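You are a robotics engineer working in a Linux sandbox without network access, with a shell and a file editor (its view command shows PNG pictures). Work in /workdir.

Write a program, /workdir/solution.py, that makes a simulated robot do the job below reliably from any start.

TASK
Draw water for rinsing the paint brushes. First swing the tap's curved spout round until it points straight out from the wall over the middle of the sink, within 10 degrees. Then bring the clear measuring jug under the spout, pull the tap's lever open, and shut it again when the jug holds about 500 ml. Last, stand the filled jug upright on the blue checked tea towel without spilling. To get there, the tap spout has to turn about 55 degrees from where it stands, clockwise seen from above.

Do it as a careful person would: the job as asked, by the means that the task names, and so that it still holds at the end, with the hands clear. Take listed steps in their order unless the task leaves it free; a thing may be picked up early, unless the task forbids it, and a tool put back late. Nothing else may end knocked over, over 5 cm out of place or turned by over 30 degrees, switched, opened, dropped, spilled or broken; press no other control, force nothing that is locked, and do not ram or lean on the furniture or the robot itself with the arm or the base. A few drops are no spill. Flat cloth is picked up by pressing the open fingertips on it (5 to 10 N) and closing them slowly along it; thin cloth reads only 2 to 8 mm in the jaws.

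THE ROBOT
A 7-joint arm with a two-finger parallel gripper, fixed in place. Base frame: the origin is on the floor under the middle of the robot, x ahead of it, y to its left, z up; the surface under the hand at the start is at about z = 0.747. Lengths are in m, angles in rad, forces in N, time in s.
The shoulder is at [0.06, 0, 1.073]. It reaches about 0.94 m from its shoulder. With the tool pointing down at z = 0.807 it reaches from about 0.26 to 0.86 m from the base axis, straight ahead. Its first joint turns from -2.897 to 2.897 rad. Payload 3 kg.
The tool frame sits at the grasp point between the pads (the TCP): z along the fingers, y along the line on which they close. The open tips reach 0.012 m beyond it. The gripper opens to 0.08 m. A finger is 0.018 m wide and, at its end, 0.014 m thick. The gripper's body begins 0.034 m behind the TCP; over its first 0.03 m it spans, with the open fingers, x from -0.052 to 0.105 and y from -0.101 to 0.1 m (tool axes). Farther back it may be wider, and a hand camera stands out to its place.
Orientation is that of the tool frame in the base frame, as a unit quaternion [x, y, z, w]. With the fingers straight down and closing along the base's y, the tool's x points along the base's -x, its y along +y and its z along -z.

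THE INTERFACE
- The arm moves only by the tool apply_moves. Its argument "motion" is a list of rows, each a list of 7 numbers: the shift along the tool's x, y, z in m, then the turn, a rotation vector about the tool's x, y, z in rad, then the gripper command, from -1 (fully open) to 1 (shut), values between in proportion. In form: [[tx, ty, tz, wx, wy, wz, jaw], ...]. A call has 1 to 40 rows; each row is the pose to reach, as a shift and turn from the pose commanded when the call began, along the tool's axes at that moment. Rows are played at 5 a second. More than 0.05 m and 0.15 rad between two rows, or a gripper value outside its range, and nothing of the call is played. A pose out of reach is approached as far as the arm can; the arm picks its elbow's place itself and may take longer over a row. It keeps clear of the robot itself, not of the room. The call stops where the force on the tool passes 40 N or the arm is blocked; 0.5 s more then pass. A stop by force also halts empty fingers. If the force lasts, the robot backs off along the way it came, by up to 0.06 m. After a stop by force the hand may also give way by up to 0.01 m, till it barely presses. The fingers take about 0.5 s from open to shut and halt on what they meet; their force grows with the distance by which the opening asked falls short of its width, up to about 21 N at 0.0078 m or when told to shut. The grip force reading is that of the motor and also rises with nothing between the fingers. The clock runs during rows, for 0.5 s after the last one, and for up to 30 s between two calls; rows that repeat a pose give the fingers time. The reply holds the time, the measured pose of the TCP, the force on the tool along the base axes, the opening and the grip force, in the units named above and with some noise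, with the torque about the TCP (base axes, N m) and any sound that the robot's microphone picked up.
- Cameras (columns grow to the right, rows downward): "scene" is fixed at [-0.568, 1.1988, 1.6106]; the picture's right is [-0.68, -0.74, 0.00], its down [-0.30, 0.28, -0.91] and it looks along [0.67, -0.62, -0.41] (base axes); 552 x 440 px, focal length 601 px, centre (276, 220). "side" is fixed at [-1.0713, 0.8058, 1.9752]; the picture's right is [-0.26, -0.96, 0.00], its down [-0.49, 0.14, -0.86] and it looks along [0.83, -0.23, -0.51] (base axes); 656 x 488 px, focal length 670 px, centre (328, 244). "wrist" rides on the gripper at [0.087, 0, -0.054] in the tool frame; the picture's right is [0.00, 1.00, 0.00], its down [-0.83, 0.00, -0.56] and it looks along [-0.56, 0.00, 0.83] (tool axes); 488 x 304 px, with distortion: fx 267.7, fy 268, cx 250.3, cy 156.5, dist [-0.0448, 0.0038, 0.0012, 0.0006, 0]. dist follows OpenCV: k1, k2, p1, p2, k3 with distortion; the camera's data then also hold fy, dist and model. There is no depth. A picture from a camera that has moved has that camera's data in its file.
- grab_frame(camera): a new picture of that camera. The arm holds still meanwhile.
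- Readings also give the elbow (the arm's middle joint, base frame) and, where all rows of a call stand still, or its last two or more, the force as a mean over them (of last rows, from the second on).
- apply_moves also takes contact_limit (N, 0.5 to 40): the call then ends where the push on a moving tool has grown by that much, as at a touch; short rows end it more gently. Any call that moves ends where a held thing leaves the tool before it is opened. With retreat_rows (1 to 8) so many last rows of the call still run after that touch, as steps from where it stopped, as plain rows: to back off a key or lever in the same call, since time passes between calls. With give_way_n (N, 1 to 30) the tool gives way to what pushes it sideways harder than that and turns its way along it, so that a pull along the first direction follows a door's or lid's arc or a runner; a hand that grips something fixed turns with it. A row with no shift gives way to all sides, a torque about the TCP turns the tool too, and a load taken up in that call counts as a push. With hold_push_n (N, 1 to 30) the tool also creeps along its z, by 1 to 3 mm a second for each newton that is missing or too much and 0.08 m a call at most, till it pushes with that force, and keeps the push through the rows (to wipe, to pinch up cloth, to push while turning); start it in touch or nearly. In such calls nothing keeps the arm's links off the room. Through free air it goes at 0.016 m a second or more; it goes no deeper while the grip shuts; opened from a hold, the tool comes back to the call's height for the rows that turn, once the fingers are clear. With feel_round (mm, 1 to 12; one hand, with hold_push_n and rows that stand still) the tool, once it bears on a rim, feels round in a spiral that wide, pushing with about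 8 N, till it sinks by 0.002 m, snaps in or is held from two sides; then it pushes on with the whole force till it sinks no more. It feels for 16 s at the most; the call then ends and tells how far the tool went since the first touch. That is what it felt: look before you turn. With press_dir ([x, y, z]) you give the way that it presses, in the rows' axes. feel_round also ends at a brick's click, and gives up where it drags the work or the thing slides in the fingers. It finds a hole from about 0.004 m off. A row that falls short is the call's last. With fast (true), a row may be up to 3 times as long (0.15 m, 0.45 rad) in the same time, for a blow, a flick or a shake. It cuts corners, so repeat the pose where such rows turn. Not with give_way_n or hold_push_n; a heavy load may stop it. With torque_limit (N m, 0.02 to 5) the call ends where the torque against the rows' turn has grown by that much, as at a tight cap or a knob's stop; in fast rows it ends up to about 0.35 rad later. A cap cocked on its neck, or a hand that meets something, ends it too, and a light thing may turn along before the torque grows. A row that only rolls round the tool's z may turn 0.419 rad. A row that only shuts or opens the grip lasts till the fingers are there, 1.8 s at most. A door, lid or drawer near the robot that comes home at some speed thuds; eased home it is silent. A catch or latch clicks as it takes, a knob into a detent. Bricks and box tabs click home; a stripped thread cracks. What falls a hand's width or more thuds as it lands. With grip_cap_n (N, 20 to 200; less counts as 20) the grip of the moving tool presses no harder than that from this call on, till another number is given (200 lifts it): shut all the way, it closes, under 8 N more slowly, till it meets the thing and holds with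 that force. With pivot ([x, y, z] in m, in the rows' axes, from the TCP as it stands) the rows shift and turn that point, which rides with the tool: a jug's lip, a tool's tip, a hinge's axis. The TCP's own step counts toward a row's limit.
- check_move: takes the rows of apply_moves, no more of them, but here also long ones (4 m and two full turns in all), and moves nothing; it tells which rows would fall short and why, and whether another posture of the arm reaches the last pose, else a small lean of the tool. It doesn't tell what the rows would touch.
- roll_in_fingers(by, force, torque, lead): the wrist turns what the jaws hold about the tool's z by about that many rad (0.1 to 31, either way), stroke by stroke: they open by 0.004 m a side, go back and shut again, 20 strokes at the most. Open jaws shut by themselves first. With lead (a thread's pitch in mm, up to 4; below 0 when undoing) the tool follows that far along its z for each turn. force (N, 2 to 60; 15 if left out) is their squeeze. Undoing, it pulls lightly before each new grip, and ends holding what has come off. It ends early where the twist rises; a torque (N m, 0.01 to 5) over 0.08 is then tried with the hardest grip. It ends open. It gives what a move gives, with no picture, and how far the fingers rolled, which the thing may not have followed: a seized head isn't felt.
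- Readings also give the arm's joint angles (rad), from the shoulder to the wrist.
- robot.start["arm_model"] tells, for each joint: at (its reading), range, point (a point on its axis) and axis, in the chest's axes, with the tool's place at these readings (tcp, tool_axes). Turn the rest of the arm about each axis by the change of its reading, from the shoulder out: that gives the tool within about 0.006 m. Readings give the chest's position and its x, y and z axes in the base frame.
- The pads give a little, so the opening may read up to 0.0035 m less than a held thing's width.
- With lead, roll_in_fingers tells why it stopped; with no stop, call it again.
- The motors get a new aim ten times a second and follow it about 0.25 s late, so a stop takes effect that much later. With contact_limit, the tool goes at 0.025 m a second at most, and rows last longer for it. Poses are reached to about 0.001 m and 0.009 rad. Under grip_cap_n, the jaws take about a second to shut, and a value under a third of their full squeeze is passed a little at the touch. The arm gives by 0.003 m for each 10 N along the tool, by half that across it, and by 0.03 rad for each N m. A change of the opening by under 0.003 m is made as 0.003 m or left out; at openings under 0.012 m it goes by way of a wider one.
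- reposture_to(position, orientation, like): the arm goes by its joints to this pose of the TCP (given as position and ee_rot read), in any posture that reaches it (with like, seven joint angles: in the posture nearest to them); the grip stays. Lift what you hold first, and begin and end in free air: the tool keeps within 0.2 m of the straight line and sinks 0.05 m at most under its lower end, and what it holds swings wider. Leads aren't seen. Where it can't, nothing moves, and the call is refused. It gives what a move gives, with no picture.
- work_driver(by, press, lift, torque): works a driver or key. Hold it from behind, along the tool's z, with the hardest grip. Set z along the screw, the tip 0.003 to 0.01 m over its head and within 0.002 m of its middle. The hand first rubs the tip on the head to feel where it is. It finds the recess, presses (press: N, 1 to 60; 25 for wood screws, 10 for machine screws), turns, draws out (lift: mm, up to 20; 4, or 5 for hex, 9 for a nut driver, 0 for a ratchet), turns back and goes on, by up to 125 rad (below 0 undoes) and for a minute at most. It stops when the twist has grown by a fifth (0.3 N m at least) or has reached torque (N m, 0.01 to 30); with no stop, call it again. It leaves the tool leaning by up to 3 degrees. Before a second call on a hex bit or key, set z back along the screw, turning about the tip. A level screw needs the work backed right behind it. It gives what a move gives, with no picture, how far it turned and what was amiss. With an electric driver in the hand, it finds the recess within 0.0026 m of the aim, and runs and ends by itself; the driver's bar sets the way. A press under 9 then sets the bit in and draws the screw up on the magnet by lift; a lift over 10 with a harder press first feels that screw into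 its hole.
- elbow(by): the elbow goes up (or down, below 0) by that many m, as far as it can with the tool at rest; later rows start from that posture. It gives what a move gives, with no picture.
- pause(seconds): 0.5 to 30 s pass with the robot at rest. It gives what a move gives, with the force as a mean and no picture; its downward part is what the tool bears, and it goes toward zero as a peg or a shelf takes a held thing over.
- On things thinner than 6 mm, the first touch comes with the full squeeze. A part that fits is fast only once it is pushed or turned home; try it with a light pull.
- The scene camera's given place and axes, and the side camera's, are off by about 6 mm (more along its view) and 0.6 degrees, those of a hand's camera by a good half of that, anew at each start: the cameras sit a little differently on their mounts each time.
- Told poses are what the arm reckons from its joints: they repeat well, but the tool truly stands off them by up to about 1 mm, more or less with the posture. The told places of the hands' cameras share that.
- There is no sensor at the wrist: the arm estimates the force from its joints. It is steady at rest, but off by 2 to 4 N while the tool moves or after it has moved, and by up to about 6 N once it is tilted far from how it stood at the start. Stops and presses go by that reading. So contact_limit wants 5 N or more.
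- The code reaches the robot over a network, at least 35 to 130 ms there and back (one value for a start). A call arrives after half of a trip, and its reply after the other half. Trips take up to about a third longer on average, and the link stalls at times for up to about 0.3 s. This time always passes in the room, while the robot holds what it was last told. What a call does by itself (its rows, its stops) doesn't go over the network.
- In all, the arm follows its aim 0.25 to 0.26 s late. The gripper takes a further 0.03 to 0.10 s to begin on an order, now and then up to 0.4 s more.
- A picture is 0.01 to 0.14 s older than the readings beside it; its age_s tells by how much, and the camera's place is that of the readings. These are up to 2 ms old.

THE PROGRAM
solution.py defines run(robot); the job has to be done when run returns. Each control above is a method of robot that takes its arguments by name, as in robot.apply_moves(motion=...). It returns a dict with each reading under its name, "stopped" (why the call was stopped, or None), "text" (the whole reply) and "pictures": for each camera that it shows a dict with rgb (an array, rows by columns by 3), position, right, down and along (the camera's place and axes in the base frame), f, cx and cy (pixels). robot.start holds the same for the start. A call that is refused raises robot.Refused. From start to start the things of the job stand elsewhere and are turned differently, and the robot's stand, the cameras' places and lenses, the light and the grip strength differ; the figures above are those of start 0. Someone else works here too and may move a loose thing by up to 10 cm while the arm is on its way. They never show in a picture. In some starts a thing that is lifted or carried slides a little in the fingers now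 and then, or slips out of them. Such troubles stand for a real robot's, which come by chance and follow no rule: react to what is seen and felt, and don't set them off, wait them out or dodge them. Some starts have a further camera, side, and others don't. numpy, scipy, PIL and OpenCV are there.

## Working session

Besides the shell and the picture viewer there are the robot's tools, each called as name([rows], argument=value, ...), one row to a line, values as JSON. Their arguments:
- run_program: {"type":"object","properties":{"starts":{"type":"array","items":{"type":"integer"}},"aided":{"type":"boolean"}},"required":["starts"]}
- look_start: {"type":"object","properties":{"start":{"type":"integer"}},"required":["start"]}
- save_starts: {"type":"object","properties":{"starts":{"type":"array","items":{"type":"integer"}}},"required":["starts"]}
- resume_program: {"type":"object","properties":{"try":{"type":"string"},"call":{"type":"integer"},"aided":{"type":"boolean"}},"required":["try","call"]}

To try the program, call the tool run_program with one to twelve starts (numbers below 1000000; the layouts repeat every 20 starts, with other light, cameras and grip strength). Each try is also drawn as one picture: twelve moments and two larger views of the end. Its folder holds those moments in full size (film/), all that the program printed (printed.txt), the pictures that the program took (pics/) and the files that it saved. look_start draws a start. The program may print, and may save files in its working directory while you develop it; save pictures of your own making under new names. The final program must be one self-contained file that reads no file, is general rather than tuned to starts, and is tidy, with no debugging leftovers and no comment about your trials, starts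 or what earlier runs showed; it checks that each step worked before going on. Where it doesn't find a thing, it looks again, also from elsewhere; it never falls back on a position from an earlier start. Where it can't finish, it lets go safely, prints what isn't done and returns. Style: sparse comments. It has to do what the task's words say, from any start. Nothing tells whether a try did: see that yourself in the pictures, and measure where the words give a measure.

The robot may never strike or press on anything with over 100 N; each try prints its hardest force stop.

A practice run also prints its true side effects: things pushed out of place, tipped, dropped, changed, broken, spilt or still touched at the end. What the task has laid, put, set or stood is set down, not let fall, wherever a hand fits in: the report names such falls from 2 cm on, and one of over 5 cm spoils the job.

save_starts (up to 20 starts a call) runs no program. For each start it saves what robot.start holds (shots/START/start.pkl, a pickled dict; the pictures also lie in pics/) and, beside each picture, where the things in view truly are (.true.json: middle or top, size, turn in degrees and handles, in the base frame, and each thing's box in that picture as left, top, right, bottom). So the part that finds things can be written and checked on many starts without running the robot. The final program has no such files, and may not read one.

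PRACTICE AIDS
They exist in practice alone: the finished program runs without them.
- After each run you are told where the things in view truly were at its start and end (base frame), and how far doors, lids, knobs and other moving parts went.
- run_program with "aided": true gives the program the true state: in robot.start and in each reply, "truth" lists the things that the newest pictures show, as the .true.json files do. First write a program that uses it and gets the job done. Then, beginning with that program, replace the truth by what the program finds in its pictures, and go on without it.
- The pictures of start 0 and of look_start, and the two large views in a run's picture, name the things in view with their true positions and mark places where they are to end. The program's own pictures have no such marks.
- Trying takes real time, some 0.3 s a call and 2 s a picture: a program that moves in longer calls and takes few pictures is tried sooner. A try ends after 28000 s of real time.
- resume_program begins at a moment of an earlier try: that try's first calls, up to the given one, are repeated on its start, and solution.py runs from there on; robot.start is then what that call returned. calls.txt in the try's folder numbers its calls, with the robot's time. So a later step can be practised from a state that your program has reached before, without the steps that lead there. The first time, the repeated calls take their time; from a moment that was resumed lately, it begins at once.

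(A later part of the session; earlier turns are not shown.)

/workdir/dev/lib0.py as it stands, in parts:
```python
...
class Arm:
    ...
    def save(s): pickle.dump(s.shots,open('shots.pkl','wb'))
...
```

```bash
cd /workdir; cat runs/022_start119/calls.txt | cut -c1-200 | tail -80; ls runs/022_start119/pics | tail -40; ls runs/022_start119/film
```

```text
62 98.9 s pause
63 99.0 s grab_frame
64 100.1 s pause
65 100.2 s grab_frame
66 101.3 s pause
67 101.3 s grab_frame
68 102.5 s pause
69 102.5 s grab_frame
70 103.7 s pause
71 103.7 s grab_frame
72 104.8 s pause
73 104.9 s grab_frame
74 106.0 s pause
75 106.1 s grab_frame
76 107.2 s pause
77 107.3 s grab_frame
78 108.4 s pause
79 108.5 s grab_frame
80 109.6 s pause
81 109.7 s grab_frame
82 110.8 s pause
83 114.0 s apply_moves
84 115.4 s pause
85 117.2 s apply_moves
86 119.7 s apply_moves
87 121.5 s apply_moves
88 123.4 s apply_moves
89 125.4 s apply_moves
90 126.3 s reposture_to
91 127.9 s pause
92 128.0 s grab_frame
93 134.0 s pause
94 134.0 s grab_frame
95 137.8 s apply_moves
96 139.5 s apply_moves
97 142.1 s apply_moves
98 143.7 s apply_moves
99 145.7 s apply_moves
100 147.7 s apply_moves
101 149.2 s pause
102 149.3 s grab_frame
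103 155.3 s pause
104 155.3 s grab_frame
105 157.5 s reposture_to
106 159.8 s reposture_to
107 159.9 s grab_frame
108 161.3 s reposture_to
109 163.4 s reposture_to
110 163.5 s grab_frame
111 166.9 s reposture_to
112 167.0 s grab_frame
113 168.2 s apply_moves
114 170.9 s apply_moves
115 172.9 s apply_moves
116 174.1 s apply_moves
117 175.5 s apply_moves
118 176.7 s apply_moves
119 178.1 s apply_moves
120 179.2 s apply_moves
121 181.0 s reposture_to
122 182.6 s pause
123 182.7 s grab_frame
124 185.8 s reposture_to
125 185.9 s grab_frame
126 191.6 s reposture_to
127 191.7 s grab_frame
128 193.4 s apply_moves
129 196.1 s apply_moves
130 198.1 s apply_moves
131 199.3 s apply_moves
132 203.2 s apply_moves
133 204.3 s apply_moves
134 207.7 s apply_moves
135 209.7 s apply_moves
136 211.0 s apply_moves
137 212.4 s apply_moves
138 214.0 s apply_moves
139 215.4 s apply_moves
140 216.4 s apply_moves
141 222.9 s apply_moves
078_wrist.json
078_wrist.png
080_wrist.json
080_wrist.png
082_wrist.json
082_wrist.png
085_wrist.json
085_wrist.png
087_wrist.json
087_wrist.png
089_wrist.json
089_wrist.png
091_wrist.json
091_wrist.png
093_wrist.json
093_wrist.png
096_wrist.json
096_wrist.png
098_wrist.json
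098_wrist.png
112_wrist.json
112_wrist.png
114_wrist.json
114_wrist.png
124_wrist.json
124_wrist.png
127_wrist.json
127_wrist.png
130_wrist.json
130_wrist.png
133_wrist.json
133_wrist.png
136_wrist.json
136_wrist.png
149_wrist.json
149_wrist.png
151_wrist.json
151_wrist.png
153_wrist.json
153_wrist.png
00_0s.png
01_12s.png
02_33s.png
03_45s.png
04_65s.png
05_85s.png
06_102s.png
07_121s.png
08_146s.png
09_164s.png
10_193s.png
11_223s.png
```

View /workdir/runs/022_start119/film.png

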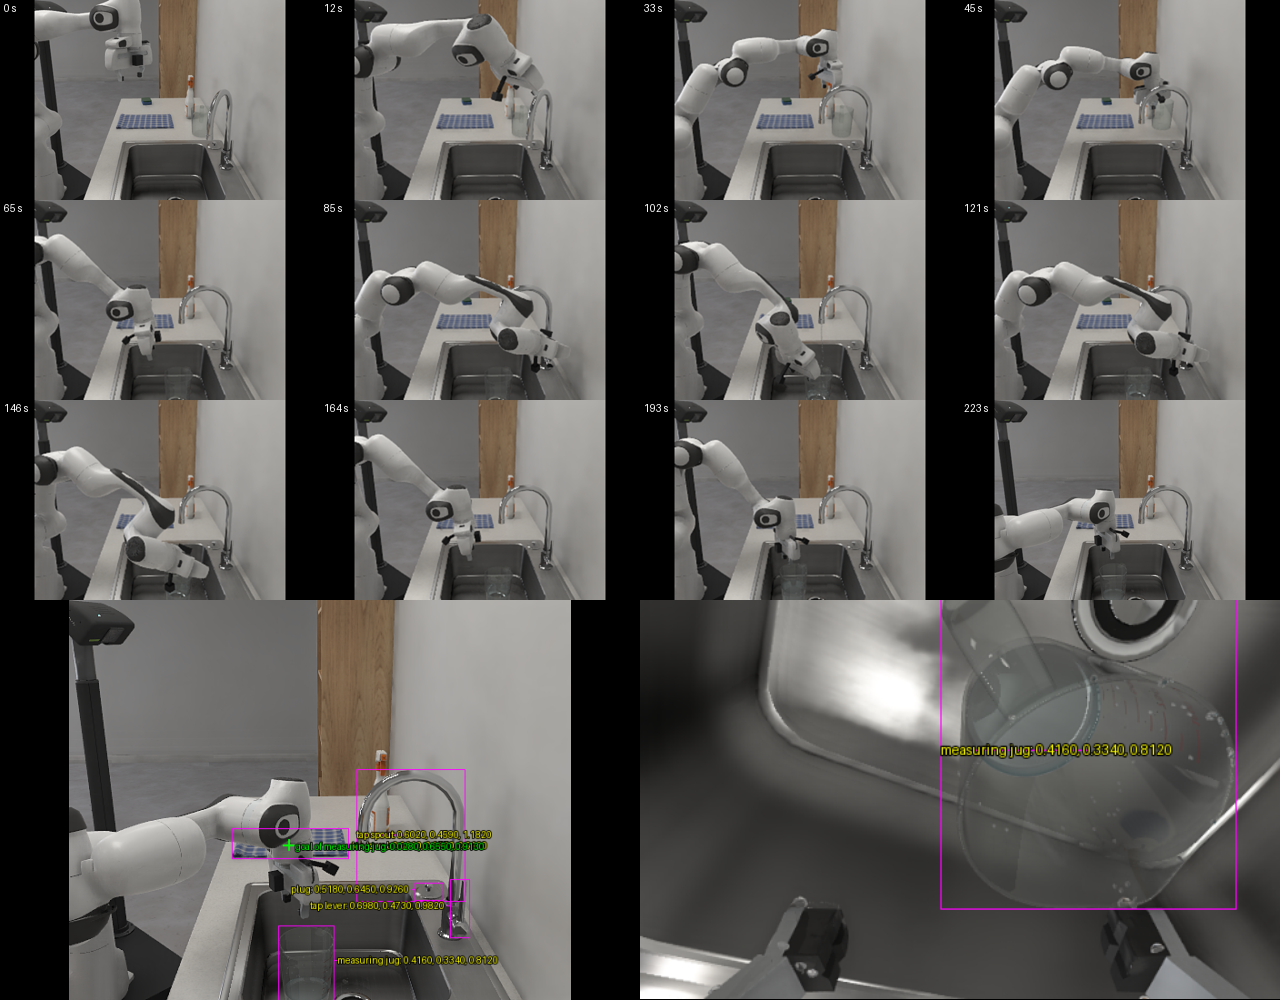

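```bash
cd /workdir; cat dev/p4.py
```

```text
# ---------------------------------------------------------------- the arm

# Hand, camera, sensor box, flange grip and wrist as boxes in the tool frame (low and high corner).
HAND_BOXES = np.array([[[-0.03, -0.102, -0.10], [0.03, 0.102, -0.034]], [[0.0, -0.02, -0.085], [0.106, 0.02, -0.036]],
                       [[-0.054, -0.022, -0.085], [0.0, 0.022, -0.036]], [[-0.09, -0.03, -0.16], [0.0, 0.03, -0.10]],
                       [[-0.047, -0.047, -0.30], [0.047, 0.047, -0.10]]])
# Wrist and forearm as balls: along the wrist's cross axis, back along the forearm, radius.
LIMB_BALLS = np.array([[-0.02, 0, 0.052], [0.02, 0, 0.052], [0.07, 0, 0.052], [0.085, 0.05, 0.04], [0.085, 0.1, 0.04],
                       [0.085, 0.15, 0.04], [0.04, 0.2, 0.05], [0, 0.25, 0.065], [0, 0.32, 0.065]])
CORNERS = grid([0, 1], [0, 1], [0, 1])
FINGERS_DOWN = np.diag([-1.0, 1.0, -1.0])
WIDE = 0.08
LEVER_HEADING = radians(42)
# Ways round an obstacle: how far back and up, and from which end of the way.
DETOURS = [(back, up, stops) for stops in (slice(0, 1), slice(1, 2), slice(0, 2))
           for back, up in ((0.07, 0.05), (0.0, 0.1), (0.12, 0.0), (0.14, 0.12), (0.05, 0.2))]


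class Unfinished(Exception):
    """The job cannot go on."""


def hand(heading, lean=0.0):
    """The tool's rotation with its camera looking toward heading and its fingers leaning that way."""
    return turn(heading * Z) @ turn(-lean * Y) @ FINGERS_DOWN


def viewpoint(target, heading, dip, distance):
    """The pose from which the hand camera looks at target; heading and dip are in degrees."""
    heading, dip = radians(heading), radians(dip)
    rotation = hand(heading, CAMERA_DIP - dip)
    return target - distance * (cos(dip) * level_dir(heading) - sin(dip) * Z) - rotation @ CAMERA_AT, rotation


def shifted(pose, shift):
    return pose[0] + shift, pose[1]


def backed(pose, distance):
    return shifted(pose, -distance * pose[1][:, 2])


def compose(frame, pose):
    return frame[0] + frame[1] @ pose[0], frame[1] @ pose[1]


def inverse(pose):
    return -pose[0] @ pose[1], pose[1].T


def upright(foot, bearing):
    return np.array(foot, float), turn(bearing * Z)


def spout_grip(swing):
    return spout_point(swing, np.array(radians(50))), hand(0.6 * swing, radians(40))


def lever_grip(tilt):
    pulled = turn(-tilt * Y)
    return LEVER_HUB + pulled @ (LEVER_GRIP - LEVER_HUB), pulled @ hand(LEVER_HEADING, radians(68))


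def lever_push(tilt):
    """The pose in which the shut fingertips touch the front of the lever."""
    rotation = lever_grip(0)[1]
    rod = lever_grip(tilt)[0] - LEVER_RADIUS * level_dir(LEVER_HEADING) - 0.003 * X
    return rod - rotation @ [-PAD_SIDE, 0, PAD_TIP], rotation


def rim_grip(side, lean):
    """The pose that pinches the jug's wall, in a frame at its foot whose x points to the pinch."""
    z = JUG_HEIGHT - min(0.027, 0.034 * cos(lean) - 0.03 * sin(lean) - 0.003)
    taper = turn((JUG_RIM - JUG_FOOT) / JUG_HEIGHT * Y)
    return (jug_radius(z) - JUG_WALL / 2) * X + z * Z, taper @ hand(side * pi / 2, lean)


def between(start, end, step, sweep=0.12):
    """Poses from start to end that set off and arrive gently."""
    rotation = turn_vector(end[1] @ start[1].T)
    count = int(1.25 * max(norm(end[0] - start[0]) / step, norm(rotation) / sweep)) + 1
    speed = np.minimum(1, 5 / count * np.minimum(np.arange(count) + 0.5, count - 0.5 - np.arange(count)))
    return [(start[0] + share * (end[0] - start[0]), turn(share * rotation) @ start[1])
            for share in np.cumsum(speed) / speed.sum()]


def through(poses, step, sweep=0.12):
    return [pose for start, end in zip(poses, poses[1:]) for pose in between(start, end, step, sweep)]


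class Room:
    """What the hand has to keep clear of: wall, worktop, basin, and named things made of balls."""

    def __init__(self):
        self.things = {}
        self.put("basin", rounded_box(*BASIN_EDGE, 0, 0.015)[0], 0.002)

    def put(self, name, centres, radius):
        self.things[name] = np.column_stack([centres, np.full(len(centres), radius)])

    def put_spout(self, *swings):
        self.put("spout", np.vstack([spout_line(swing) for swing in swings] + [lever_line(0)]), SPOUT_RADIUS)

    def put_jug(self, foot, yaw):
        hoops = [ring(jug_radius(z), z, np.linspace(0, 2 * pi, 30))[0] for z in (0.143, 0.1, 0.05)]
        self.put("jug", foot + np.vstack(hoops), 0.002)
        self.put("handle", foot + np.array([r * level_dir(yaw) + (z - 0.005) * Z for r, z in HANDLE]), 0.01)

    def clearance(self, pose, opening=WIDE, ignore=()):
        half = opening / 2 + 0.022
        boxes = np.vstack([HAND_BOXES, [[[-0.01, -half, -0.034], [0.01, half, 0.01]]]])
        balls = np.vstack([balls for name, balls in self.things.items() if name not in ignore])
        local = ((balls[:, :3] - pose[0]) @ pose[1])[:, None]
        gaps = norm(np.maximum(0, np.maximum(boxes[:, 0] - local, local - boxes[:, 1])), axis=2) - balls[:, 3:]
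        corners = pose[0] + (boxes[:, :1] + CORNERS * (boxes[:, 1:] - boxes[:, :1])).reshape(-1, 3) @ pose[1].T
        ground = np.maximum(corners[:, 2], np.minimum(in_basin(corners), corners[:, 2] - DRAIN[2]))
        return min(gaps.min(), ground.min(), WALL_X - corners[:, 0].max())

    def clearance_of_balls(self, centres, radii):
        balls = np.vstack(list(self.things.values()))
        gaps = norm(balls[:, None, :3] - centres, axis=2) - balls[:, 3:]
        return (np.minimum(gaps.min(0), WALL_X - centres[:, 0]) - radii).min()


class Arm:
    """The robot, driven in a work frame: the base frame at first, later the bench frame."""

    def __init__(self, robot, room):
        self.robot, self.room, self.reading = robot, room, robot.start
        self.origin, self.basis = np.zeros(3), np.eye(3)
        self.mount = np.zeros(3), np.eye(3)
        self.jaw = WIDE
        self.aim = self.measured()
        model, chest = robot.start["arm_model"], np.array(robot.start["chest axes"]).T
        self.zero, (self.low, self.high) = np.array(model["at"]), np.array(model["range"]).T
        self.axes = unit(np.array(model["axis"]) @ chest.T)
        self.points = np.array(model["point"] + [model["tcp"]]) @ chest.T + robot.start["chest position"]
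        self.tool = Rotation.from_matrix(chest @ np.array(model["tool_axes"]).T).as_matrix()

    def measured(self):
        return np.array(self.reading["position"], float), Rotation.from_quat(self.reading["ee_rot"]).as_matrix()

    def to_base(self, pose):
        return compose((self.origin, self.basis), pose)

    def to_work(self, pose):
        return compose(inverse((self.origin, self.basis)), pose)

    @property
    def pose(self):
        return self.to_work(self.aim)

    @property
    def shoulder(self):
        return (self.points[1] - self.origin) @ self.basis

    @property
    def opening(self):
        return self.reading["opening"]

    @property
    def clock(self):
        return self.reading["clock"]

    def forward(self, joints):
        """The tool's pose, the joints' axes and a point on each, in the base frame."""
        rotation, shift, axes, points = np.eye(3), np.zeros(3), [], []
        for axis, point, joint in zip(self.axes, self.points, turn(self.axes * (joints - self.zero)[:, None])):
            axes.append(rotation @ axis)
            points.append(rotation @ point + shift)
            shift, rotation = shift + rotation @ (point - joint @ point), rotation @ joint
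        return (rotation @ self.points[7] + shift, rotation @ self.tool), np.array(axes), np.array(points)

    def clearance(self, joints, opening=WIDE, ignore=()):
        """How far hand, wrist and forearm keep from the room in a posture; a missing posture has none."""
        if joints is None:
            return -np.inf
        pose, axes, points = self.forward(joints)
        limbs = points[5] + LIMB_BALLS[:, :2] @ [axes[5], -axes[4]]
        return min(self.room.clearance(self.to_work(pose), opening, ignore),
                   self.room.clearance_of_balls((limbs - self.origin) @ self.basis, LIMB_BALLS[:, 2]))

    def posture(self, pose):
        """Joint angles for a pose with the elbow up and room to spare in every joint, or None."""
        position, rotation = self.to_base(pose)
        bearing = bearing_of(position - self.points[1])
        roll = wrap(bearing - np.arctan2(-rotation[0, 1], rotation[1, 1]) + 0.8) - 0.8
        low, high = self.low + 0.08, self.high - 0.08
        low[3] = 0.62  # short of full stretch
        joints = np.clip([bearing, 0, 0, 1.8, 0, 1.3, roll], low, high)
        for _ in range(30):
            (now, facing), axes, points = self.forward(joints)
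            miss = np.r_[position - now, 0.3 * turn_vector(rotation @ facing.T)]
            if norm(miss) < 5e-4:
                return joints
            jacobian = np.hstack([np.cross(axes, now - points), 0.3 * axes]).T
            jacobian[:, 2] = 0
            step = jacobian.T @ np.linalg.solve(jacobian @ jacobian.T + 1e-4 * np.eye(6), miss)
            joints = np.clip(joints + step * min(1, 0.4 / np.abs(step).max()), low, high)
        return None

    def shoot(self, camera="wrist"):
        raw = self.robot.grab_frame(camera=camera)["pictures"][camera]
        return raw, self.measured() if camera == "wrist" else None, self.opening

    def develop(self, shot):
        """A shot as a picture in the work frame, with what is known by now of the hand camera's mount."""
        raw, pose, opening = shot
        picture = Picture(raw)
        if pose is not None:
            picture.axes = picture.axes @ self.mount[1].T
            picture.eye = picture.eye - picture.axes @ self.mount[0]
            mask_fingers(picture, pose, opening)
        return picture.move(-self.origin @ self.basis, self.basis.T)

    def look(self, camera="wrist"):
        return self.develop(self.shoot(camera))

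    def correct(self, shift, yaw, tip=np.eye(3)):
        self.origin, self.basis = self.origin + self.basis @ shift, self.basis @ turn(yaw * Z)
        self.mount = tip @ (self.mount[0] - PADS_IN_CAMERA) + PADS_IN_CAMERA, tip @ self.mount[1]

    def arrived(self, goal):
        """Whether the last call ran to its goal; if not, the robot now aims where it stands."""
        position, rotation = self.measured()
        there = (not self.reading["stopped"] and "out of reach" not in self.reading["text"]
                 and norm(position - goal[0]) < 0.012 and norm(turn_vector(rotation.T @ goal[1])) < 0.1)
        self.aim = goal if there else (position, rotation)
        return there

    def follow(self, poses, jaw=None, **options):
        self.jaw = self.jaw if jaw is None else jaw
        for first in range(0, len(poses), 40):
            goals = [self.to_base(pose) for pose in poses[first:first + 40]]
            position, rotation = self.aim
            rows = [np.r_[(p - position) @ rotation, turn_vector(rotation.T @ r), 1 - 2 * self.jaw / WIDE].tolist()
                    for p, r in goals]
            self.reading = self.robot.apply_moves(motion=rows, **options)
            if not self.arrived(goals[-1]):
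                return False
        return True

    def move(self, *poses, step=0.04, sweep=0.12, jaw=None, **options):
        return self.follow(through([self.pose, *poses], step, sweep), jaw, **options)

    def set_jaw(self, opening, rows=3):
        self.follow([self.pose] * rows, opening)

    def wait(self, seconds):
        self.reading = self.robot.pause(seconds=float(np.clip(seconds, 0.5, 30)))

    def swing_to(self, pose, joints):
        position, rotation = goal = self.to_base(pose)
        try:
            self.reading = self.robot.reposture_to(position=position.tolist(), like=joints.tolist(),
                                                   orientation=Rotation.from_matrix(rotation).as_quat().tolist())
        except self.robot.Refused:
            return self.move(pose)
        return self.arrived(goal)

    def travel(self, pose):
        """Go to a pose by the joints, by way of places in the open if the direct way is too tight."""
        here, joints, goal = self.pose, np.array(self.reading["joint angles"]), self.posture(pose)
        if goal is None:
            return False

        def room_on(*postures):
            return min(self.clearance(a + share * (b - a), self.jaw)
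                       for a, b in zip(postures, postures[1:]) for share in np.linspace(0, 1, 16)[1:])

        need = min(0.03, 0.8 * self.clearance(joints, self.jaw), 0.8 * self.clearance(goal, self.jaw))
        best = room_on(joints, goal), []
        for back, up, stops in DETOURS:
            if best[0] >= need:
                break
            vias = [shifted(stop, [-back, 0, up]) for stop in (here, pose)][stops]
            postures = [self.posture(via) for via in vias]
            if all(posture is not None for posture in postures):
                detour = room_on(joints, *postures, goal), list(zip(vias, postures))
                best = max(best, detour, key=lambda item: item[0])
        return best[0] > min(need, 0.004) and all(self.swing_to(*stop) for stop in best[1] + [(pose, goal)])
```

```bash
cd /workdir; cat dev/p5.py
```

```text
# ---------------------------------------------------------------- the job

WANTED_ML, TOLERATED_ML = 500, 30
LIFT, HOVER = 0.045, 0.065
TOWEL_AREA = 0.33 * 0.23
FULL_TILT, GENTLE_TILT, LEVER_PLAY = radians(28), radians(7), radians(2)
GENTLE_FLOW = 17.0  # ml per second, at most
WAY_TO_LEVER, SHUTTING_TIME = 5.0, 2.4  # seconds
SPOUT_ASIDE = radians(55)
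WATCH = viewpoint(DRAIN + 0.07 * Z, 45, 34, 0.25)
BESIDE_TAP = np.array([-0.17, -0.17, 0.12]), hand(LEVER_HEADING, radians(60))

# Views as target, heading, dip and distance (close ones: dip and distance), and changes for a view out of reach.
TAP_VIEWS = [((-0.2, 0, 0), 0, 62, 0.54), ((-0.1, -0.03, 0.16), -35, 36, 0.46), ((-0.1, -0.05, 0.16), 25, 36, 0.46)]
SPOUT_VIEWS = [((-0.1, 0, 0.16), 0, 36, 0.46), ((-0.1, 0, 0.16), -30, 36, 0.46)]
SURVEY_VIEWS = [((-0.22, 0.38, 0.04), 45, 55, 0.46), ((-0.25, 0.42, 0.04), 10, 66, 0.48),
                ((-0.24, 0, -0.08), 0, 62, 0.5), ((-0.3, 0.65, 0.04), 50, 50, 0.5),
                ((-0.25, -0.45, 0.04), -40, 55, 0.5)]
CLOSE_VIEWS = [(55, 0.3), (55, 0.31), (48, 0.34), (63, 0.34), (42, 0.3), (55, 0.42)]
VIEW_CHANGES = [(farther, steeper, rounder) for farther in (1, 1.2, 1.45, 0.85)
                for steeper in (0, -10, 10) for rounder in (0, -20, 20)]


class Job:
    def __init__(self, robot):
        self.room = Room()
        self.arm = Arm(robot, self.room)
        self.swing = None
        self.foot, self.yaw, self.sightings = None, 0.0, []
        self.doubted = np.full(3, np.inf)  # where the jug was missed from right above; a second sighting settles it
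        self.hold = None  # while the jug is held: the hand's pose in the frame of rim_grip
        self.tilt = 0.0  # how far the lever may stand open
        self.volume = None

    def go_and_shoot(self, target, heading, dip, distance):
        """A shot of a place, from the nearest viewpoint that the arm can take."""
        for farther, steeper, rounder in VIEW_CHANGES:
            pose = viewpoint(np.array(target), heading + rounder, dip + steeper, distance * farther)
            if self.arm.clearance(self.arm.posture(pose)) > 0.02 and self.arm.travel(pose):
                return self.arm.shoot()
        raise Unfinished("the arm cannot get to a place to look from")

    def view(self, *view):
        return self.arm.develop(self.go_and_shoot(*view))

    def view_of(self, place, dip, distance):
        return self.view(place, np.degrees(wrap(self.facing(place) + pi)), dip, distance)

    def facing(self, place):
        """The direction from a place to the robot."""
        return bearing_of(self.arm.shoulder - place)

    # The sink and the spout

    def find_bench(self):
        arm = self.arm
        self.room.put_spout(*radians(np.arange(-90, 91, 15)))
        for bearing in (None, 0.0, 0.7, -0.7, 1.4):
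            arm.origin, arm.basis = np.zeros(3), np.eye(3)
            if bearing is not None:
                pose = 0.45 * level_dir(bearing) + (WORKTOP_HEIGHT + 0.45) * Z, hand(bearing)
                arm.swing_to(pose, arm.posture(pose))
            shot = arm.shoot()
            arm.mount = find_mount_error(*shot) or arm.mount
            score, origin, yaw = search_sink([arm.develop(shot), arm.look("scene")])
            arm.correct(origin, yaw)
            if score > 0.35 and self.measure_tap():
                return
        raise Unfinished("the sink and its tap were not found")

    def measure_tap(self):
        arm = self.arm
        shots = [self.go_and_shoot(*view) for view in TAP_VIEWS]
        *correction, match = fit_bench([arm.develop(shot) for shot in shots])
        if match < 0.35:
            return False
        arm.correct(*correction)
        pictures = [arm.develop(shot) for shot in shots]
        swing = find_swing(pictures[1:])
        if swing is None:
            return False
        arm.correct(*fit_bench(pictures, swing)[:3])
        self.swing = swing
        self.room.put_spout(swing)
        return True

    def see_spout(self):
        for view in SPOUT_VIEWS + TAP_VIEWS[1:]:
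            swing = find_swing([self.view(*view)])
            if swing is not None:
                self.swing = swing
                self.room.put_spout(swing)
                return
        raise Unfinished("the spout was lost from sight")

    def swing_spout(self, goal=0.0):
        arm = self.arm
        for _ in range(4):
            if abs(self.swing - goal) < radians(4):
                return
            swings = np.linspace(self.swing, goal, int(abs(self.swing - goal) / 0.06) + 3)
            arc = [spout_grip(swing) for swing in swings]
            if not arm.travel(backed(arc[0], 0.07)):
                break
            if arm.move(arc[0], step=0.02, contact_limit=9):
                arm.set_jaw(0)
                if arm.opening > SPOUT_RADIUS:
                    arm.follow(arc)
            arm.set_jaw(WIDE)
            arm.move(backed(arm.pose, 0.08))
            self.room.put_spout(*swings[::2])
            self.see_spout()
        if abs(self.swing - goal) > radians(8):
            raise Unfinished("the spout could not be swung")

    def check_spout(self):
        self.see_spout()
        self.swing_spout()

    # Finding the loose things

    def see_jug(self, picture, near, radius=0.13):
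        """Take the jug's place from a picture; a weaker match will do right where it is expected."""
        foot, match = find_jug(picture, near, radius)
        if match < 0.35:
            foot, match = find_jug(picture, near, 0.012)
            if match < 0.21:
                return False
        self.sightings = (self.sightings[-2:] if norm(foot - near) < 0.02 else []) + [picture]
        self.yaw = find_handle(self.sightings, foot)
        self.foot = fit_jug(picture, foot, self.yaw)
        self.room.put_jug(self.foot, self.yaw)
        return True

    def survey(self):
        """Look over the bench for the jug, and for the tall bottle that the arm must miss."""
        pictures, best = [], (None, 0.25)
        for view in SURVEY_VIEWS:
            pictures.append(self.view(*view))
            best = max(best, find_jug(pictures[-1]), key=lambda item: item[1])
            bottle = find_bottle(pictures[-2:])
            if bottle is not None:
                self.room.put("bottle", bottle + np.linspace(0.03, 0.23, 8)[:, None] * Z, 0.06)
            if best[1] > 0.42 and len(pictures) > 1:
                break
        self.foot, self.sightings = best[0], []
        if self.foot is not None:
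            for picture in pictures:
                self.see_jug(picture, best[0], 0.006)

    def locate_jug(self):
        """Look closely where the jug was last, and all round if it is not there."""
        for dip, distance in CLOSE_VIEWS:
            last = self.foot
            if last is None or not self.see_jug(self.view_of(last + 0.07 * Z, dip, distance), last):
                self.survey()
            elif norm(self.foot - last) < 0.04:
                return
        raise Unfinished("the jug was not found standing")

    def locate_towel(self):
        """The towel's middle, from a picture that shows nearly all of it."""
        best = (None, 0.0)
        for view in SURVEY_VIEWS:
            seen = find_towel(self.view(*view))
            if 0.005 < seen[1] < 0.9 * TOWEL_AREA:
                seen = find_towel(self.view_of(seen[0], 58, 0.5))
            best = max(best, seen, key=lambda item: item[1])
            if best[1] > 0.8 * TOWEL_AREA:
                break
        if best[1] < 0.4 * TOWEL_AREA:
            raise Unfinished("the towel was not found")
        return best[0]

    # Carrying the jug

    def routes(self, bearing, goal):
        """Ways for the lifted jug to just above the goal: low, and round the spout and the basin's edge."""
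        def way_out(side):
            return [upright([-0.222, 0.03 * side, DRAIN[2] + 0.07], pi), upright([-0.252, 0.09 * side, LIFT], pi),
                    upright([-0.257, 0.25 * side, LIFT], pi)]

        foot, end = self.foot, upright(goal + LIFT * Z, self.open_side(goal))
        if in_basin(foot) > 0 > in_basin(goal):
            return [way_out(np.sign(goal[1])) + [end]]
        if in_basin(goal) > 0 > in_basin(foot):
            off_wall = [upright([-0.13, foot[1], LIFT], bearing)] if foot[0] > -0.12 else []
            return [off_wall + way_out(np.sign(foot[1]))[::-1] + [end]]
        return [[end], [upright(end[0], bearing)]]

    def open_side(self, place):
        return pi if in_basin(place) > 0 else self.facing(place)

    def plan_move(self, goal, leans, leeway):
        """The easiest pinch, within leeway of midway between handle and lip, that goes the whole way; and that way."""
        arm, held = self.arm, (0.005, ["jug", "handle"])
        options = grid(radians(np.arange(-110, 111, 5)), [1, -1], radians(leans))
        bearings = self.open_side(self.foot) + options[:, 0]
        costs = np.abs(options[:, 0]) + 0.7 * self.askew(bearings) + 6 * options[:, 2] + 0.15 * options[:, 1]
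        for k in np.argsort(costs):
            bearing, hold = bearings[k], rim_grip(*options[k, 1:])
            pinch = compose(upright(self.foot, bearing), hold)
            if (self.askew(bearing) > radians(leeway) or self.room.clearance(pinch, 0.05, ["jug"]) < 0.01
                    or any(arm.clearance(arm.posture(shifted(pinch, z * Z)), *held) < 0.01 for z in (HOVER, 0))):
                continue
            for route in self.routes(bearing, goal):
                stops = [compose(stop, hold) for stop in route]
                way = through([shifted(pinch, LIFT * Z)] + stops, 0.04)
                if (all(arm.clearance(arm.posture(pose), *held) > 0.01 for pose in stops)
                        and all(self.room.clearance(pose, *held) > 0.01 for pose in way)):
                    return bearing, hold, stops
        return None

    def askew(self, bearing):
        return np.abs(np.abs(wrap(bearing - self.yaw)) - pi / 2)

    def take_jug(self, bearing, hold):
        """Pinch the jug's wall; False if it has to be looked for again."""
        arm, planned = self.arm, self.foot
        if not arm.travel(compose(upright(planned + HOVER * Z, bearing), hold)):
            return False
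        if not self.see_jug(arm.look(), planned) and norm(planned - self.doubted) > 0.012:
            self.doubted = planned
            return False
        if norm(self.foot - planned) > 0.02 or self.askew(bearing) > radians(64):
            return False
        pinch = compose(upright(self.foot, bearing), hold)
        arm.move(shifted(pinch, (HOVER - 0.01) * Z), jaw=0.05)
        if arm.move(pinch, step=0.02, contact_limit=7):
            arm.set_jaw(0, 5)
            if self.holding:
                self.hold, self.sightings = hold, []
                return True
        self.let_go()
        return False

    @property
    def holding(self):
        return 0.0015 < self.arm.opening < 0.012

    @property
    def held_pose(self):
        return compose(self.arm.pose, inverse(self.hold))

    def carry(self, stops):
        """Lift the jug and take it through the stops; where the way is blocked, take it back."""
        poses = [shifted(self.arm.pose, LIFT * Z)] + stops
        for passed, pose in enumerate(poses):
            arrived = self.arm.move(pose, step=0.025, sweep=0.08)
            if not arrived:
                self.arm.set_jaw(0)
                if self.holding:
                    self.arm.move(*poses[:passed][::-1], step=0.025, sweep=0.08)
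            if not (arrived and self.holding):
                return

    def set_down(self):
        """Lower the jug until it bears on what lies under it, and let go."""
        ground = DRAIN[2] if in_basin(self.held_pose[0]) > 0 else 0.0
        for limit in (5, 7, 10):
            height = self.held_pose[0][2] - ground
            if not self.holding or height < 0.004:
                break
            self.arm.move(shifted(self.arm.pose, -(height + 0.02) * Z), step=0.004, contact_limit=limit)
        if not self.holding:
            self.volume = None
        self.foot, self.hold = np.r_[self.held_pose[0][:2], ground], None
        self.let_go()

    def let_go(self):
        arm = self.arm
        if arm.opening > 0.0015:
            arm.set_jaw(0.045, 4)
        arm.move(shifted(arm.pose, (HOVER - 0.01) * Z), step=0.02)
        arm.set_jaw(WIDE, 1)

    def bring_jug(self, find_place, tolerance):
        """Stand the jug on a place, looking for both anew before and after every attempt."""
        for _ in range(10):
            goal = find_place()
            self.locate_jug()
            if norm((self.foot - goal)[:2]) < tolerance:
                return
            # Where no upright pinch goes the whole way, a leaning one first fetches the jug to an easier place.
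            easier = DRAIN if in_basin(self.foot) > 0 else np.array([-0.2, 0.37 * np.sign(self.foot[1]), 0])
            plan = self.plan_move(goal, [0, 10], 48) or self.plan_move(easier, [0, 10, 20, 28, 35], 58)
            if plan is not None:
                if self.take_jug(*plan[:2]):
                    self.carry(plan[2])
                    self.set_down()
            elif in_basin(self.foot) > 0 and abs(self.swing) < SPOUT_ASIDE / 2:
                self.swing_spout(SPOUT_ASIDE)
            else:
                raise Unfinished("the jug stands where the hand cannot take it")
        raise Unfinished("the jug could not be brought to its place")

    def bring_under_spout(self):
        self.bring_jug(lambda: DRAIN, 0.015)
        self.check_spout()

    def bring_to_towel(self):
        def find_place():
            if self.volume is None:  # a jug that slipped out may have lost water
                self.fill()
            return self.locate_towel()

        self.bring_jug(find_place, 0.04)

    # The water

    def work_lever(self, *stages):
        """Grip the lever, take it through each stage (a tilt to go to, seconds to stay) and let go."""
        arm, last = self.arm, 0.0
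        arm.move(BESIDE_TAP, backed(lever_grip(0), 0.05), jaw=0.04)
        shift = find_lever(arm.look())
        arm.correct(shift, 0.0)
        self.foot = self.foot - shift
        worked = arm.move(lever_grip(0), step=0.02, contact_limit=9)
        if worked:
            arm.set_jaw(0)
            worked = arm.opening > LEVER_RADIUS
        for tilt, seconds in stages:
            if not worked:
                break
            way = np.linspace(last, tilt, int(abs(tilt - last) / 0.09) + 2)[1:]
            worked = arm.follow([lever_grip(angle) for angle in [*way] + [tilt] * int(5 * seconds)])
            self.tilt, last = tilt if worked else max(tilt, last), tilt
        arm.set_jaw(0.04, 2)
        arm.move(backed(arm.pose, 0.04))
        return worked

    def shut_lever(self, when=0.0):
        """Push the lever home with the fingertips, setting off from just before it at the given time."""
        arm = self.arm
        arm.move(BESIDE_TAP, lever_push(max(self.tilt, GENTLE_TILT) + 0.15), jaw=0)
        if when - arm.clock > 0.3:
            arm.wait(when - arm.clock)
        arm.move(lever_push(0.02), step=0.005, contact_limit=20)
        for _ in range(4):
            before = arm.pose[0]
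            arm.move(lever_push(-0.12), step=0.0015, contact_limit=14)
            if norm(arm.pose[0] - before) < 0.0015:
                break
        self.tilt = 0.0
        arm.move(shifted(arm.pose, -0.04 * X), BESIDE_TAP)
        arm.move(WATCH, jaw=WIDE)

    def watch_level(self):
        """Follow the rising water; the time at which to shut the tap."""
        arm, times, volumes, due = self.arm, [], [], np.inf
        arm.move(BESIDE_TAP, WATCH, jaw=WIDE)
        while arm.clock < due - WAY_TO_LEVER:
            picture = arm.look()
            if find_jug(picture, self.foot, 0.006)[1] < 0.28:
                return 0.0
            times.append(arm.clock)
            volumes.append(find_volume(picture, self.foot))
            if len(times) > 4:
                rate, offset = theilslopes(volumes, times, method="joint")[:2]
                if rate < 2:
                    return 0.0
                due = (WANTED_ML - offset) / rate - SHUTTING_TIME
            arm.wait(0.5)
        return due

    def settled_volume(self):
        """The millilitres in the jug once they no longer rise; None if it is not under the spout."""
        arm = self.arm
        if not arm.travel(WATCH):
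            raise Unfinished("the arm cannot get to where the jug's scale shows")
        for _ in range(3):
            volumes = []
            for seconds in (1, 5):
                arm.wait(seconds)
                picture = arm.look()
                if not self.see_jug(picture, self.foot) or norm((self.foot - DRAIN)[:2]) > 0.025:
                    return None
                volumes.append(find_volume(picture, self.foot))
            if volumes[1] < volumes[0] + 15:
                return volumes[1]
            self.shut_lever()
        raise Unfinished("the tap could not be shut")

    def fill(self):
        """Watch the jug fill; what is missing from a part-filled jug is added in short timed pulls."""
        for _ in range(10):
            volume = self.settled_volume()
            if volume is None:
                self.bring_under_spout()
                continue
            self.volume, missing = volume, WANTED_ML - volume
            if missing < TOLERATED_ML:
                return
            if missing > 400:
                worked = self.work_lever((FULL_TILT, 0), (GENTLE_TILT, 0.2))
                self.shut_lever(self.watch_level() if worked else 0.0)
            else:
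                worked = self.work_lever((GENTLE_TILT + LEVER_PLAY, min(missing, 220) / GENTLE_FLOW - 0.8), (0.0, 0))
                self.shut_lever()
            if not worked:
                self.measure_tap()
        raise Unfinished("the jug could not be filled")

    # The end

    def check_all(self):
        self.check_spout()
        self.bring_to_towel()

    def give_up(self):
        if self.hold is not None:
            self.set_down()
        if self.tilt:
            self.shut_lever()
        self.arm.set_jaw(WIDE)


def run(robot):
    job = Job(robot)
    steps = [("finding the tap", job.find_bench), ("swinging the spout", job.swing_spout),
             ("bringing the jug under the spout", job.bring_under_spout), ("drawing the water", job.fill),
             ("standing the jug on the towel", job.bring_to_towel), ("the last check", job.check_all)]
    for done, (_, step) in enumerate(steps):
        try:
            step()
        except (Unfinished, robot.Refused) as trouble:
            print(f"Stopped: {trouble}. Not done: {', '.join(name for name, _ in steps[done:])}.")
            with suppress(robot.Refused):
                job.give_up()
            return
    verdict = "Done" if job.volume < WANTED_ML + 2 * TOLERATED_ML else "Not done as asked, too much water"
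    print(f"{verdict}: the jug stands on the towel with {job.volume:.0f} ml, "
          f"the spout is {abs(np.degrees(job.swing)):.0f} degrees off straight.")
```

```bash
cd /workdir/runs/022_start119; python3 -c "
from PIL import Image
import glob
fs=sorted(glob.glob('film/*.png'))[-3:]
ims=[Image.open(f) for f in fs]
ps=[Image.open(f) for f in sorted(glob.glob('pics/*_wrist.png'))[-8:]]
print([i.size for i in ims],[p.size for p in ps], sorted(glob.glob('pics/*_wrist.png'))[-8:])
W=max(sum(i.size[0] for i in ims), 4*ps[0].size[0]); H=ims[0].size[1]+2*ps[0].size[1]
o=Image.new('RGB',(W,H)); x=0
for i in ims: o.paste(i,(x,0)); x+=i.size[0]
for k,p in enumerate(ps): o.paste(p,((k%4)*p.size[0], ims[0].size[1]+(k//4)*p.size[1]))
o.save('/tmp/a.png')
"; cat pics/153_wrist.json; head -5 calls.txt; cat ../../dev/rec.py; cat ../../dev/mk.sh
```

```text
[(640, 400), (640, 400), (640, 400)] [(488, 304), (488, 304), (488, 304), (488, 304), (488, 304), (488, 304), (488, 304), (488, 304)] ['pics/124_wrist.png', 'pics/127_wrist.png', 'pics/130_wrist.png', 'pics/133_wrist.png', 'pics/136_wrist.png', 'pics/149_wrist.png', 'pics/151_wrist.png', 'pics/153_wrist.png']
{"position": [0.3942, 0.4214, 0.9739], "right": [0.938, -0.3404, 0.0662], "down": [-0.3167, -0.7629, 0.5635], "along": [-0.1413, -0.5496, -0.8234], "f": 267.7, "cx": 250.3, "cy": 156.5, "fy": 268.0, "dist": [-0.0448, 0.0038, 0.0012, 0.0006, 0], "model": "radial", "age_s": 0.035}1 0.1 s grab_frame
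2 0.2 s grab_frame
3 3.5 s reposture_to
4 3.5 s grab_frame
5 5.7 s reposture_to


import pickle, sys, traceback
_run, _Job = run, Job
_LOG = []
def log(*a): _LOG.append(' '.join(map(str, a)))
class Job(_Job):
    def __init__(s, robot):
        super().__init__(robot); robot.job = s
class Recorder:
    def __init__(s, robot):
        s.r, s.start, s.Refused, s.shots, s.last, s.job, s.n = robot, robot.start, robot.Refused, [], robot.start, None, 0
        s.frame = None; s.truth(robot.start)
    def where(s):
        return '/'.join(f.name for f in traceback.extract_stack() if hasattr(_Job, f.name) and f.name != '__init__')
    def truth(s, r):
        T = r.get('truth'); T = T['things'] if isinstance(T, dict) else T
        if not T: return ''
        T = {t['name']: t for t in T}
        if s.frame is None and 'tap spout' in T:
            t = T['tap spout']; d = np.array(t['handles'][0]) - t['pivot']
            a = radians(round((np.degrees(np.arctan2(d[1], d[0])) - t['now'] + 180) / 45) * 45)
            s.frame = np.array([*t['pivot'][:2], .91]), turn(a * Z), a
        o, R, a = s.frame; out = ''
        if 'measuring jug' in T:
            J = T['measuring jug']; y = radians(J['yaw']); c = np.array(J['centre']) - .0175 * level_dir(y); c[2] = J['foot_top_z'][0]
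            out += ' JUG %s yaw %.0f tilt %s' % (((c - o) @ R * 1e3).round().astype(int), np.degrees(wrap(y - a)), J['tilt'])
        for k in ('tap spout', 'tap lever'):
            if k in T: out += ' %s %s' % (k[4:], T[k].get('now'))
        if 'tea towel' in T: out += ' towel %s' % ((np.array(T['tea towel']['centre']) - o) @ R * 1e3)[:2].round().astype(int)
        return out
    def __getattr__(s, name):
        def call(**k):
            s.n += 1
            try: r = getattr(s.r, name)(**k)
            except s.Refused as e:
                log('#%d REFUSED' % s.n, name, e); raise
            j = s.job; A = j.arm
            if name == 'grab_frame':
                p = dict(r['pictures'][k['camera']]); p.update(tag='%d %s' % (len(s.shots), s.where().split('/')[-2 if s.where().endswith('shoot') else -1]), truth=r.get('truth'), clock=s.last['clock'], tcp=s.last['position'], rot=s.last['ee_rot'], opening=s.last['opening'], origin=A.origin, basis=A.basis, mount=A.mount, foot=j.foot, hold=j.hold, where=s.where())
                s.shots.append(p); log('#%d   pic %d %s%s' % (s.n, len(s.shots) - 1, s.where(), s.truth(r)))
            else:
                s.last = r
                log('#%d %.1f %s %s p%s F%s op%.1f q%s%s%s' % (s.n, r['clock'], s.where().split('/')[-1], name[:5], ((np.array(r['position']) - A.origin) @ A.basis * 1e3).round().astype(int), (np.array(r['contact_force']) @ A.basis).round().astype(int), r['opening'] * 1e3, np.round(r['joint angles'], 2).tolist() if 'lever' in s.where() else '%.1f' % r['joint angles'][2],
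                      (' STOP ' + str(r['stopped'])[:90] if r['stopped'] else '') + (s.truth(r) if s.where().split('/')[-1] in ('carry', 'set_down', 'let_go', 'work_lever', 'shut_lever') else ''), ''.join(' TXT ' + l[:120] for l in r['text'].split('\n') if 'reach' in l or 'sound' in l.lower() or 'heard' in l)))
            return r
        return call
def _logged(name, show):
    f = globals()[name]
    def g(*a, **k):
        r = f(*a, **k); log('      =', name, show(r)); return r
    globals()[name] = g
_mm = lambda v: None if v is None else (np.asarray(v) * 1e3).round(1)
_logged('find_jug', lambda r: (_mm(r[0]), round(float(r[1]), 2)))
_logged('find_lever', _mm); _logged('fit_jug', _mm); _logged('find_bottle', _mm); _logged('find_volume', lambda r: round(float(r)))
_logged('find_handle', lambda r: round(np.degrees(wrap(r))))
_logged('find_swing', lambda r: r if r is None else round(np.degrees(r), 1))
_logged('find_towel', lambda r: (_mm(r[0]), round(float(r[1]), 3)))
_logged('search_sink', lambda r: r[0])
_logged('find_mount_error', lambda r: r and _mm(r[0]))
_logged('fit_bench', lambda r: (_mm(r[0]), round(np.degrees(r[1]), 2), np.degrees(Rotation.from_matrix(r[2]).as_rotvec()).round(2), round(r[3], 2)))
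def run(robot):
    np.set_printoptions(suppress=True, legacy='1.25'); rec = Recorder(robot)
    try: _run(rec)
    finally:
        if rec.frame: log('FRAME ERR', _mm((rec.job.arm.origin - rec.frame[0]) @ rec.frame[1]), round(np.degrees(Rotation.from_matrix(rec.job.arm.basis.T @ rec.frame[1]).as_rotvec()[2]), 2))
        pickle.dump(rec.shots, open('shots.pkl', 'wb')); open('log.txt', 'w').write('\n'.join(_LOG) + '\n')
cd /workdir/dev; cat p1.py p1b.py p2.py p3.py p4.py p5.py $1 > ../solution.py; python3 -c "import ast;ast.parse(open('../solution.py').read())"
```

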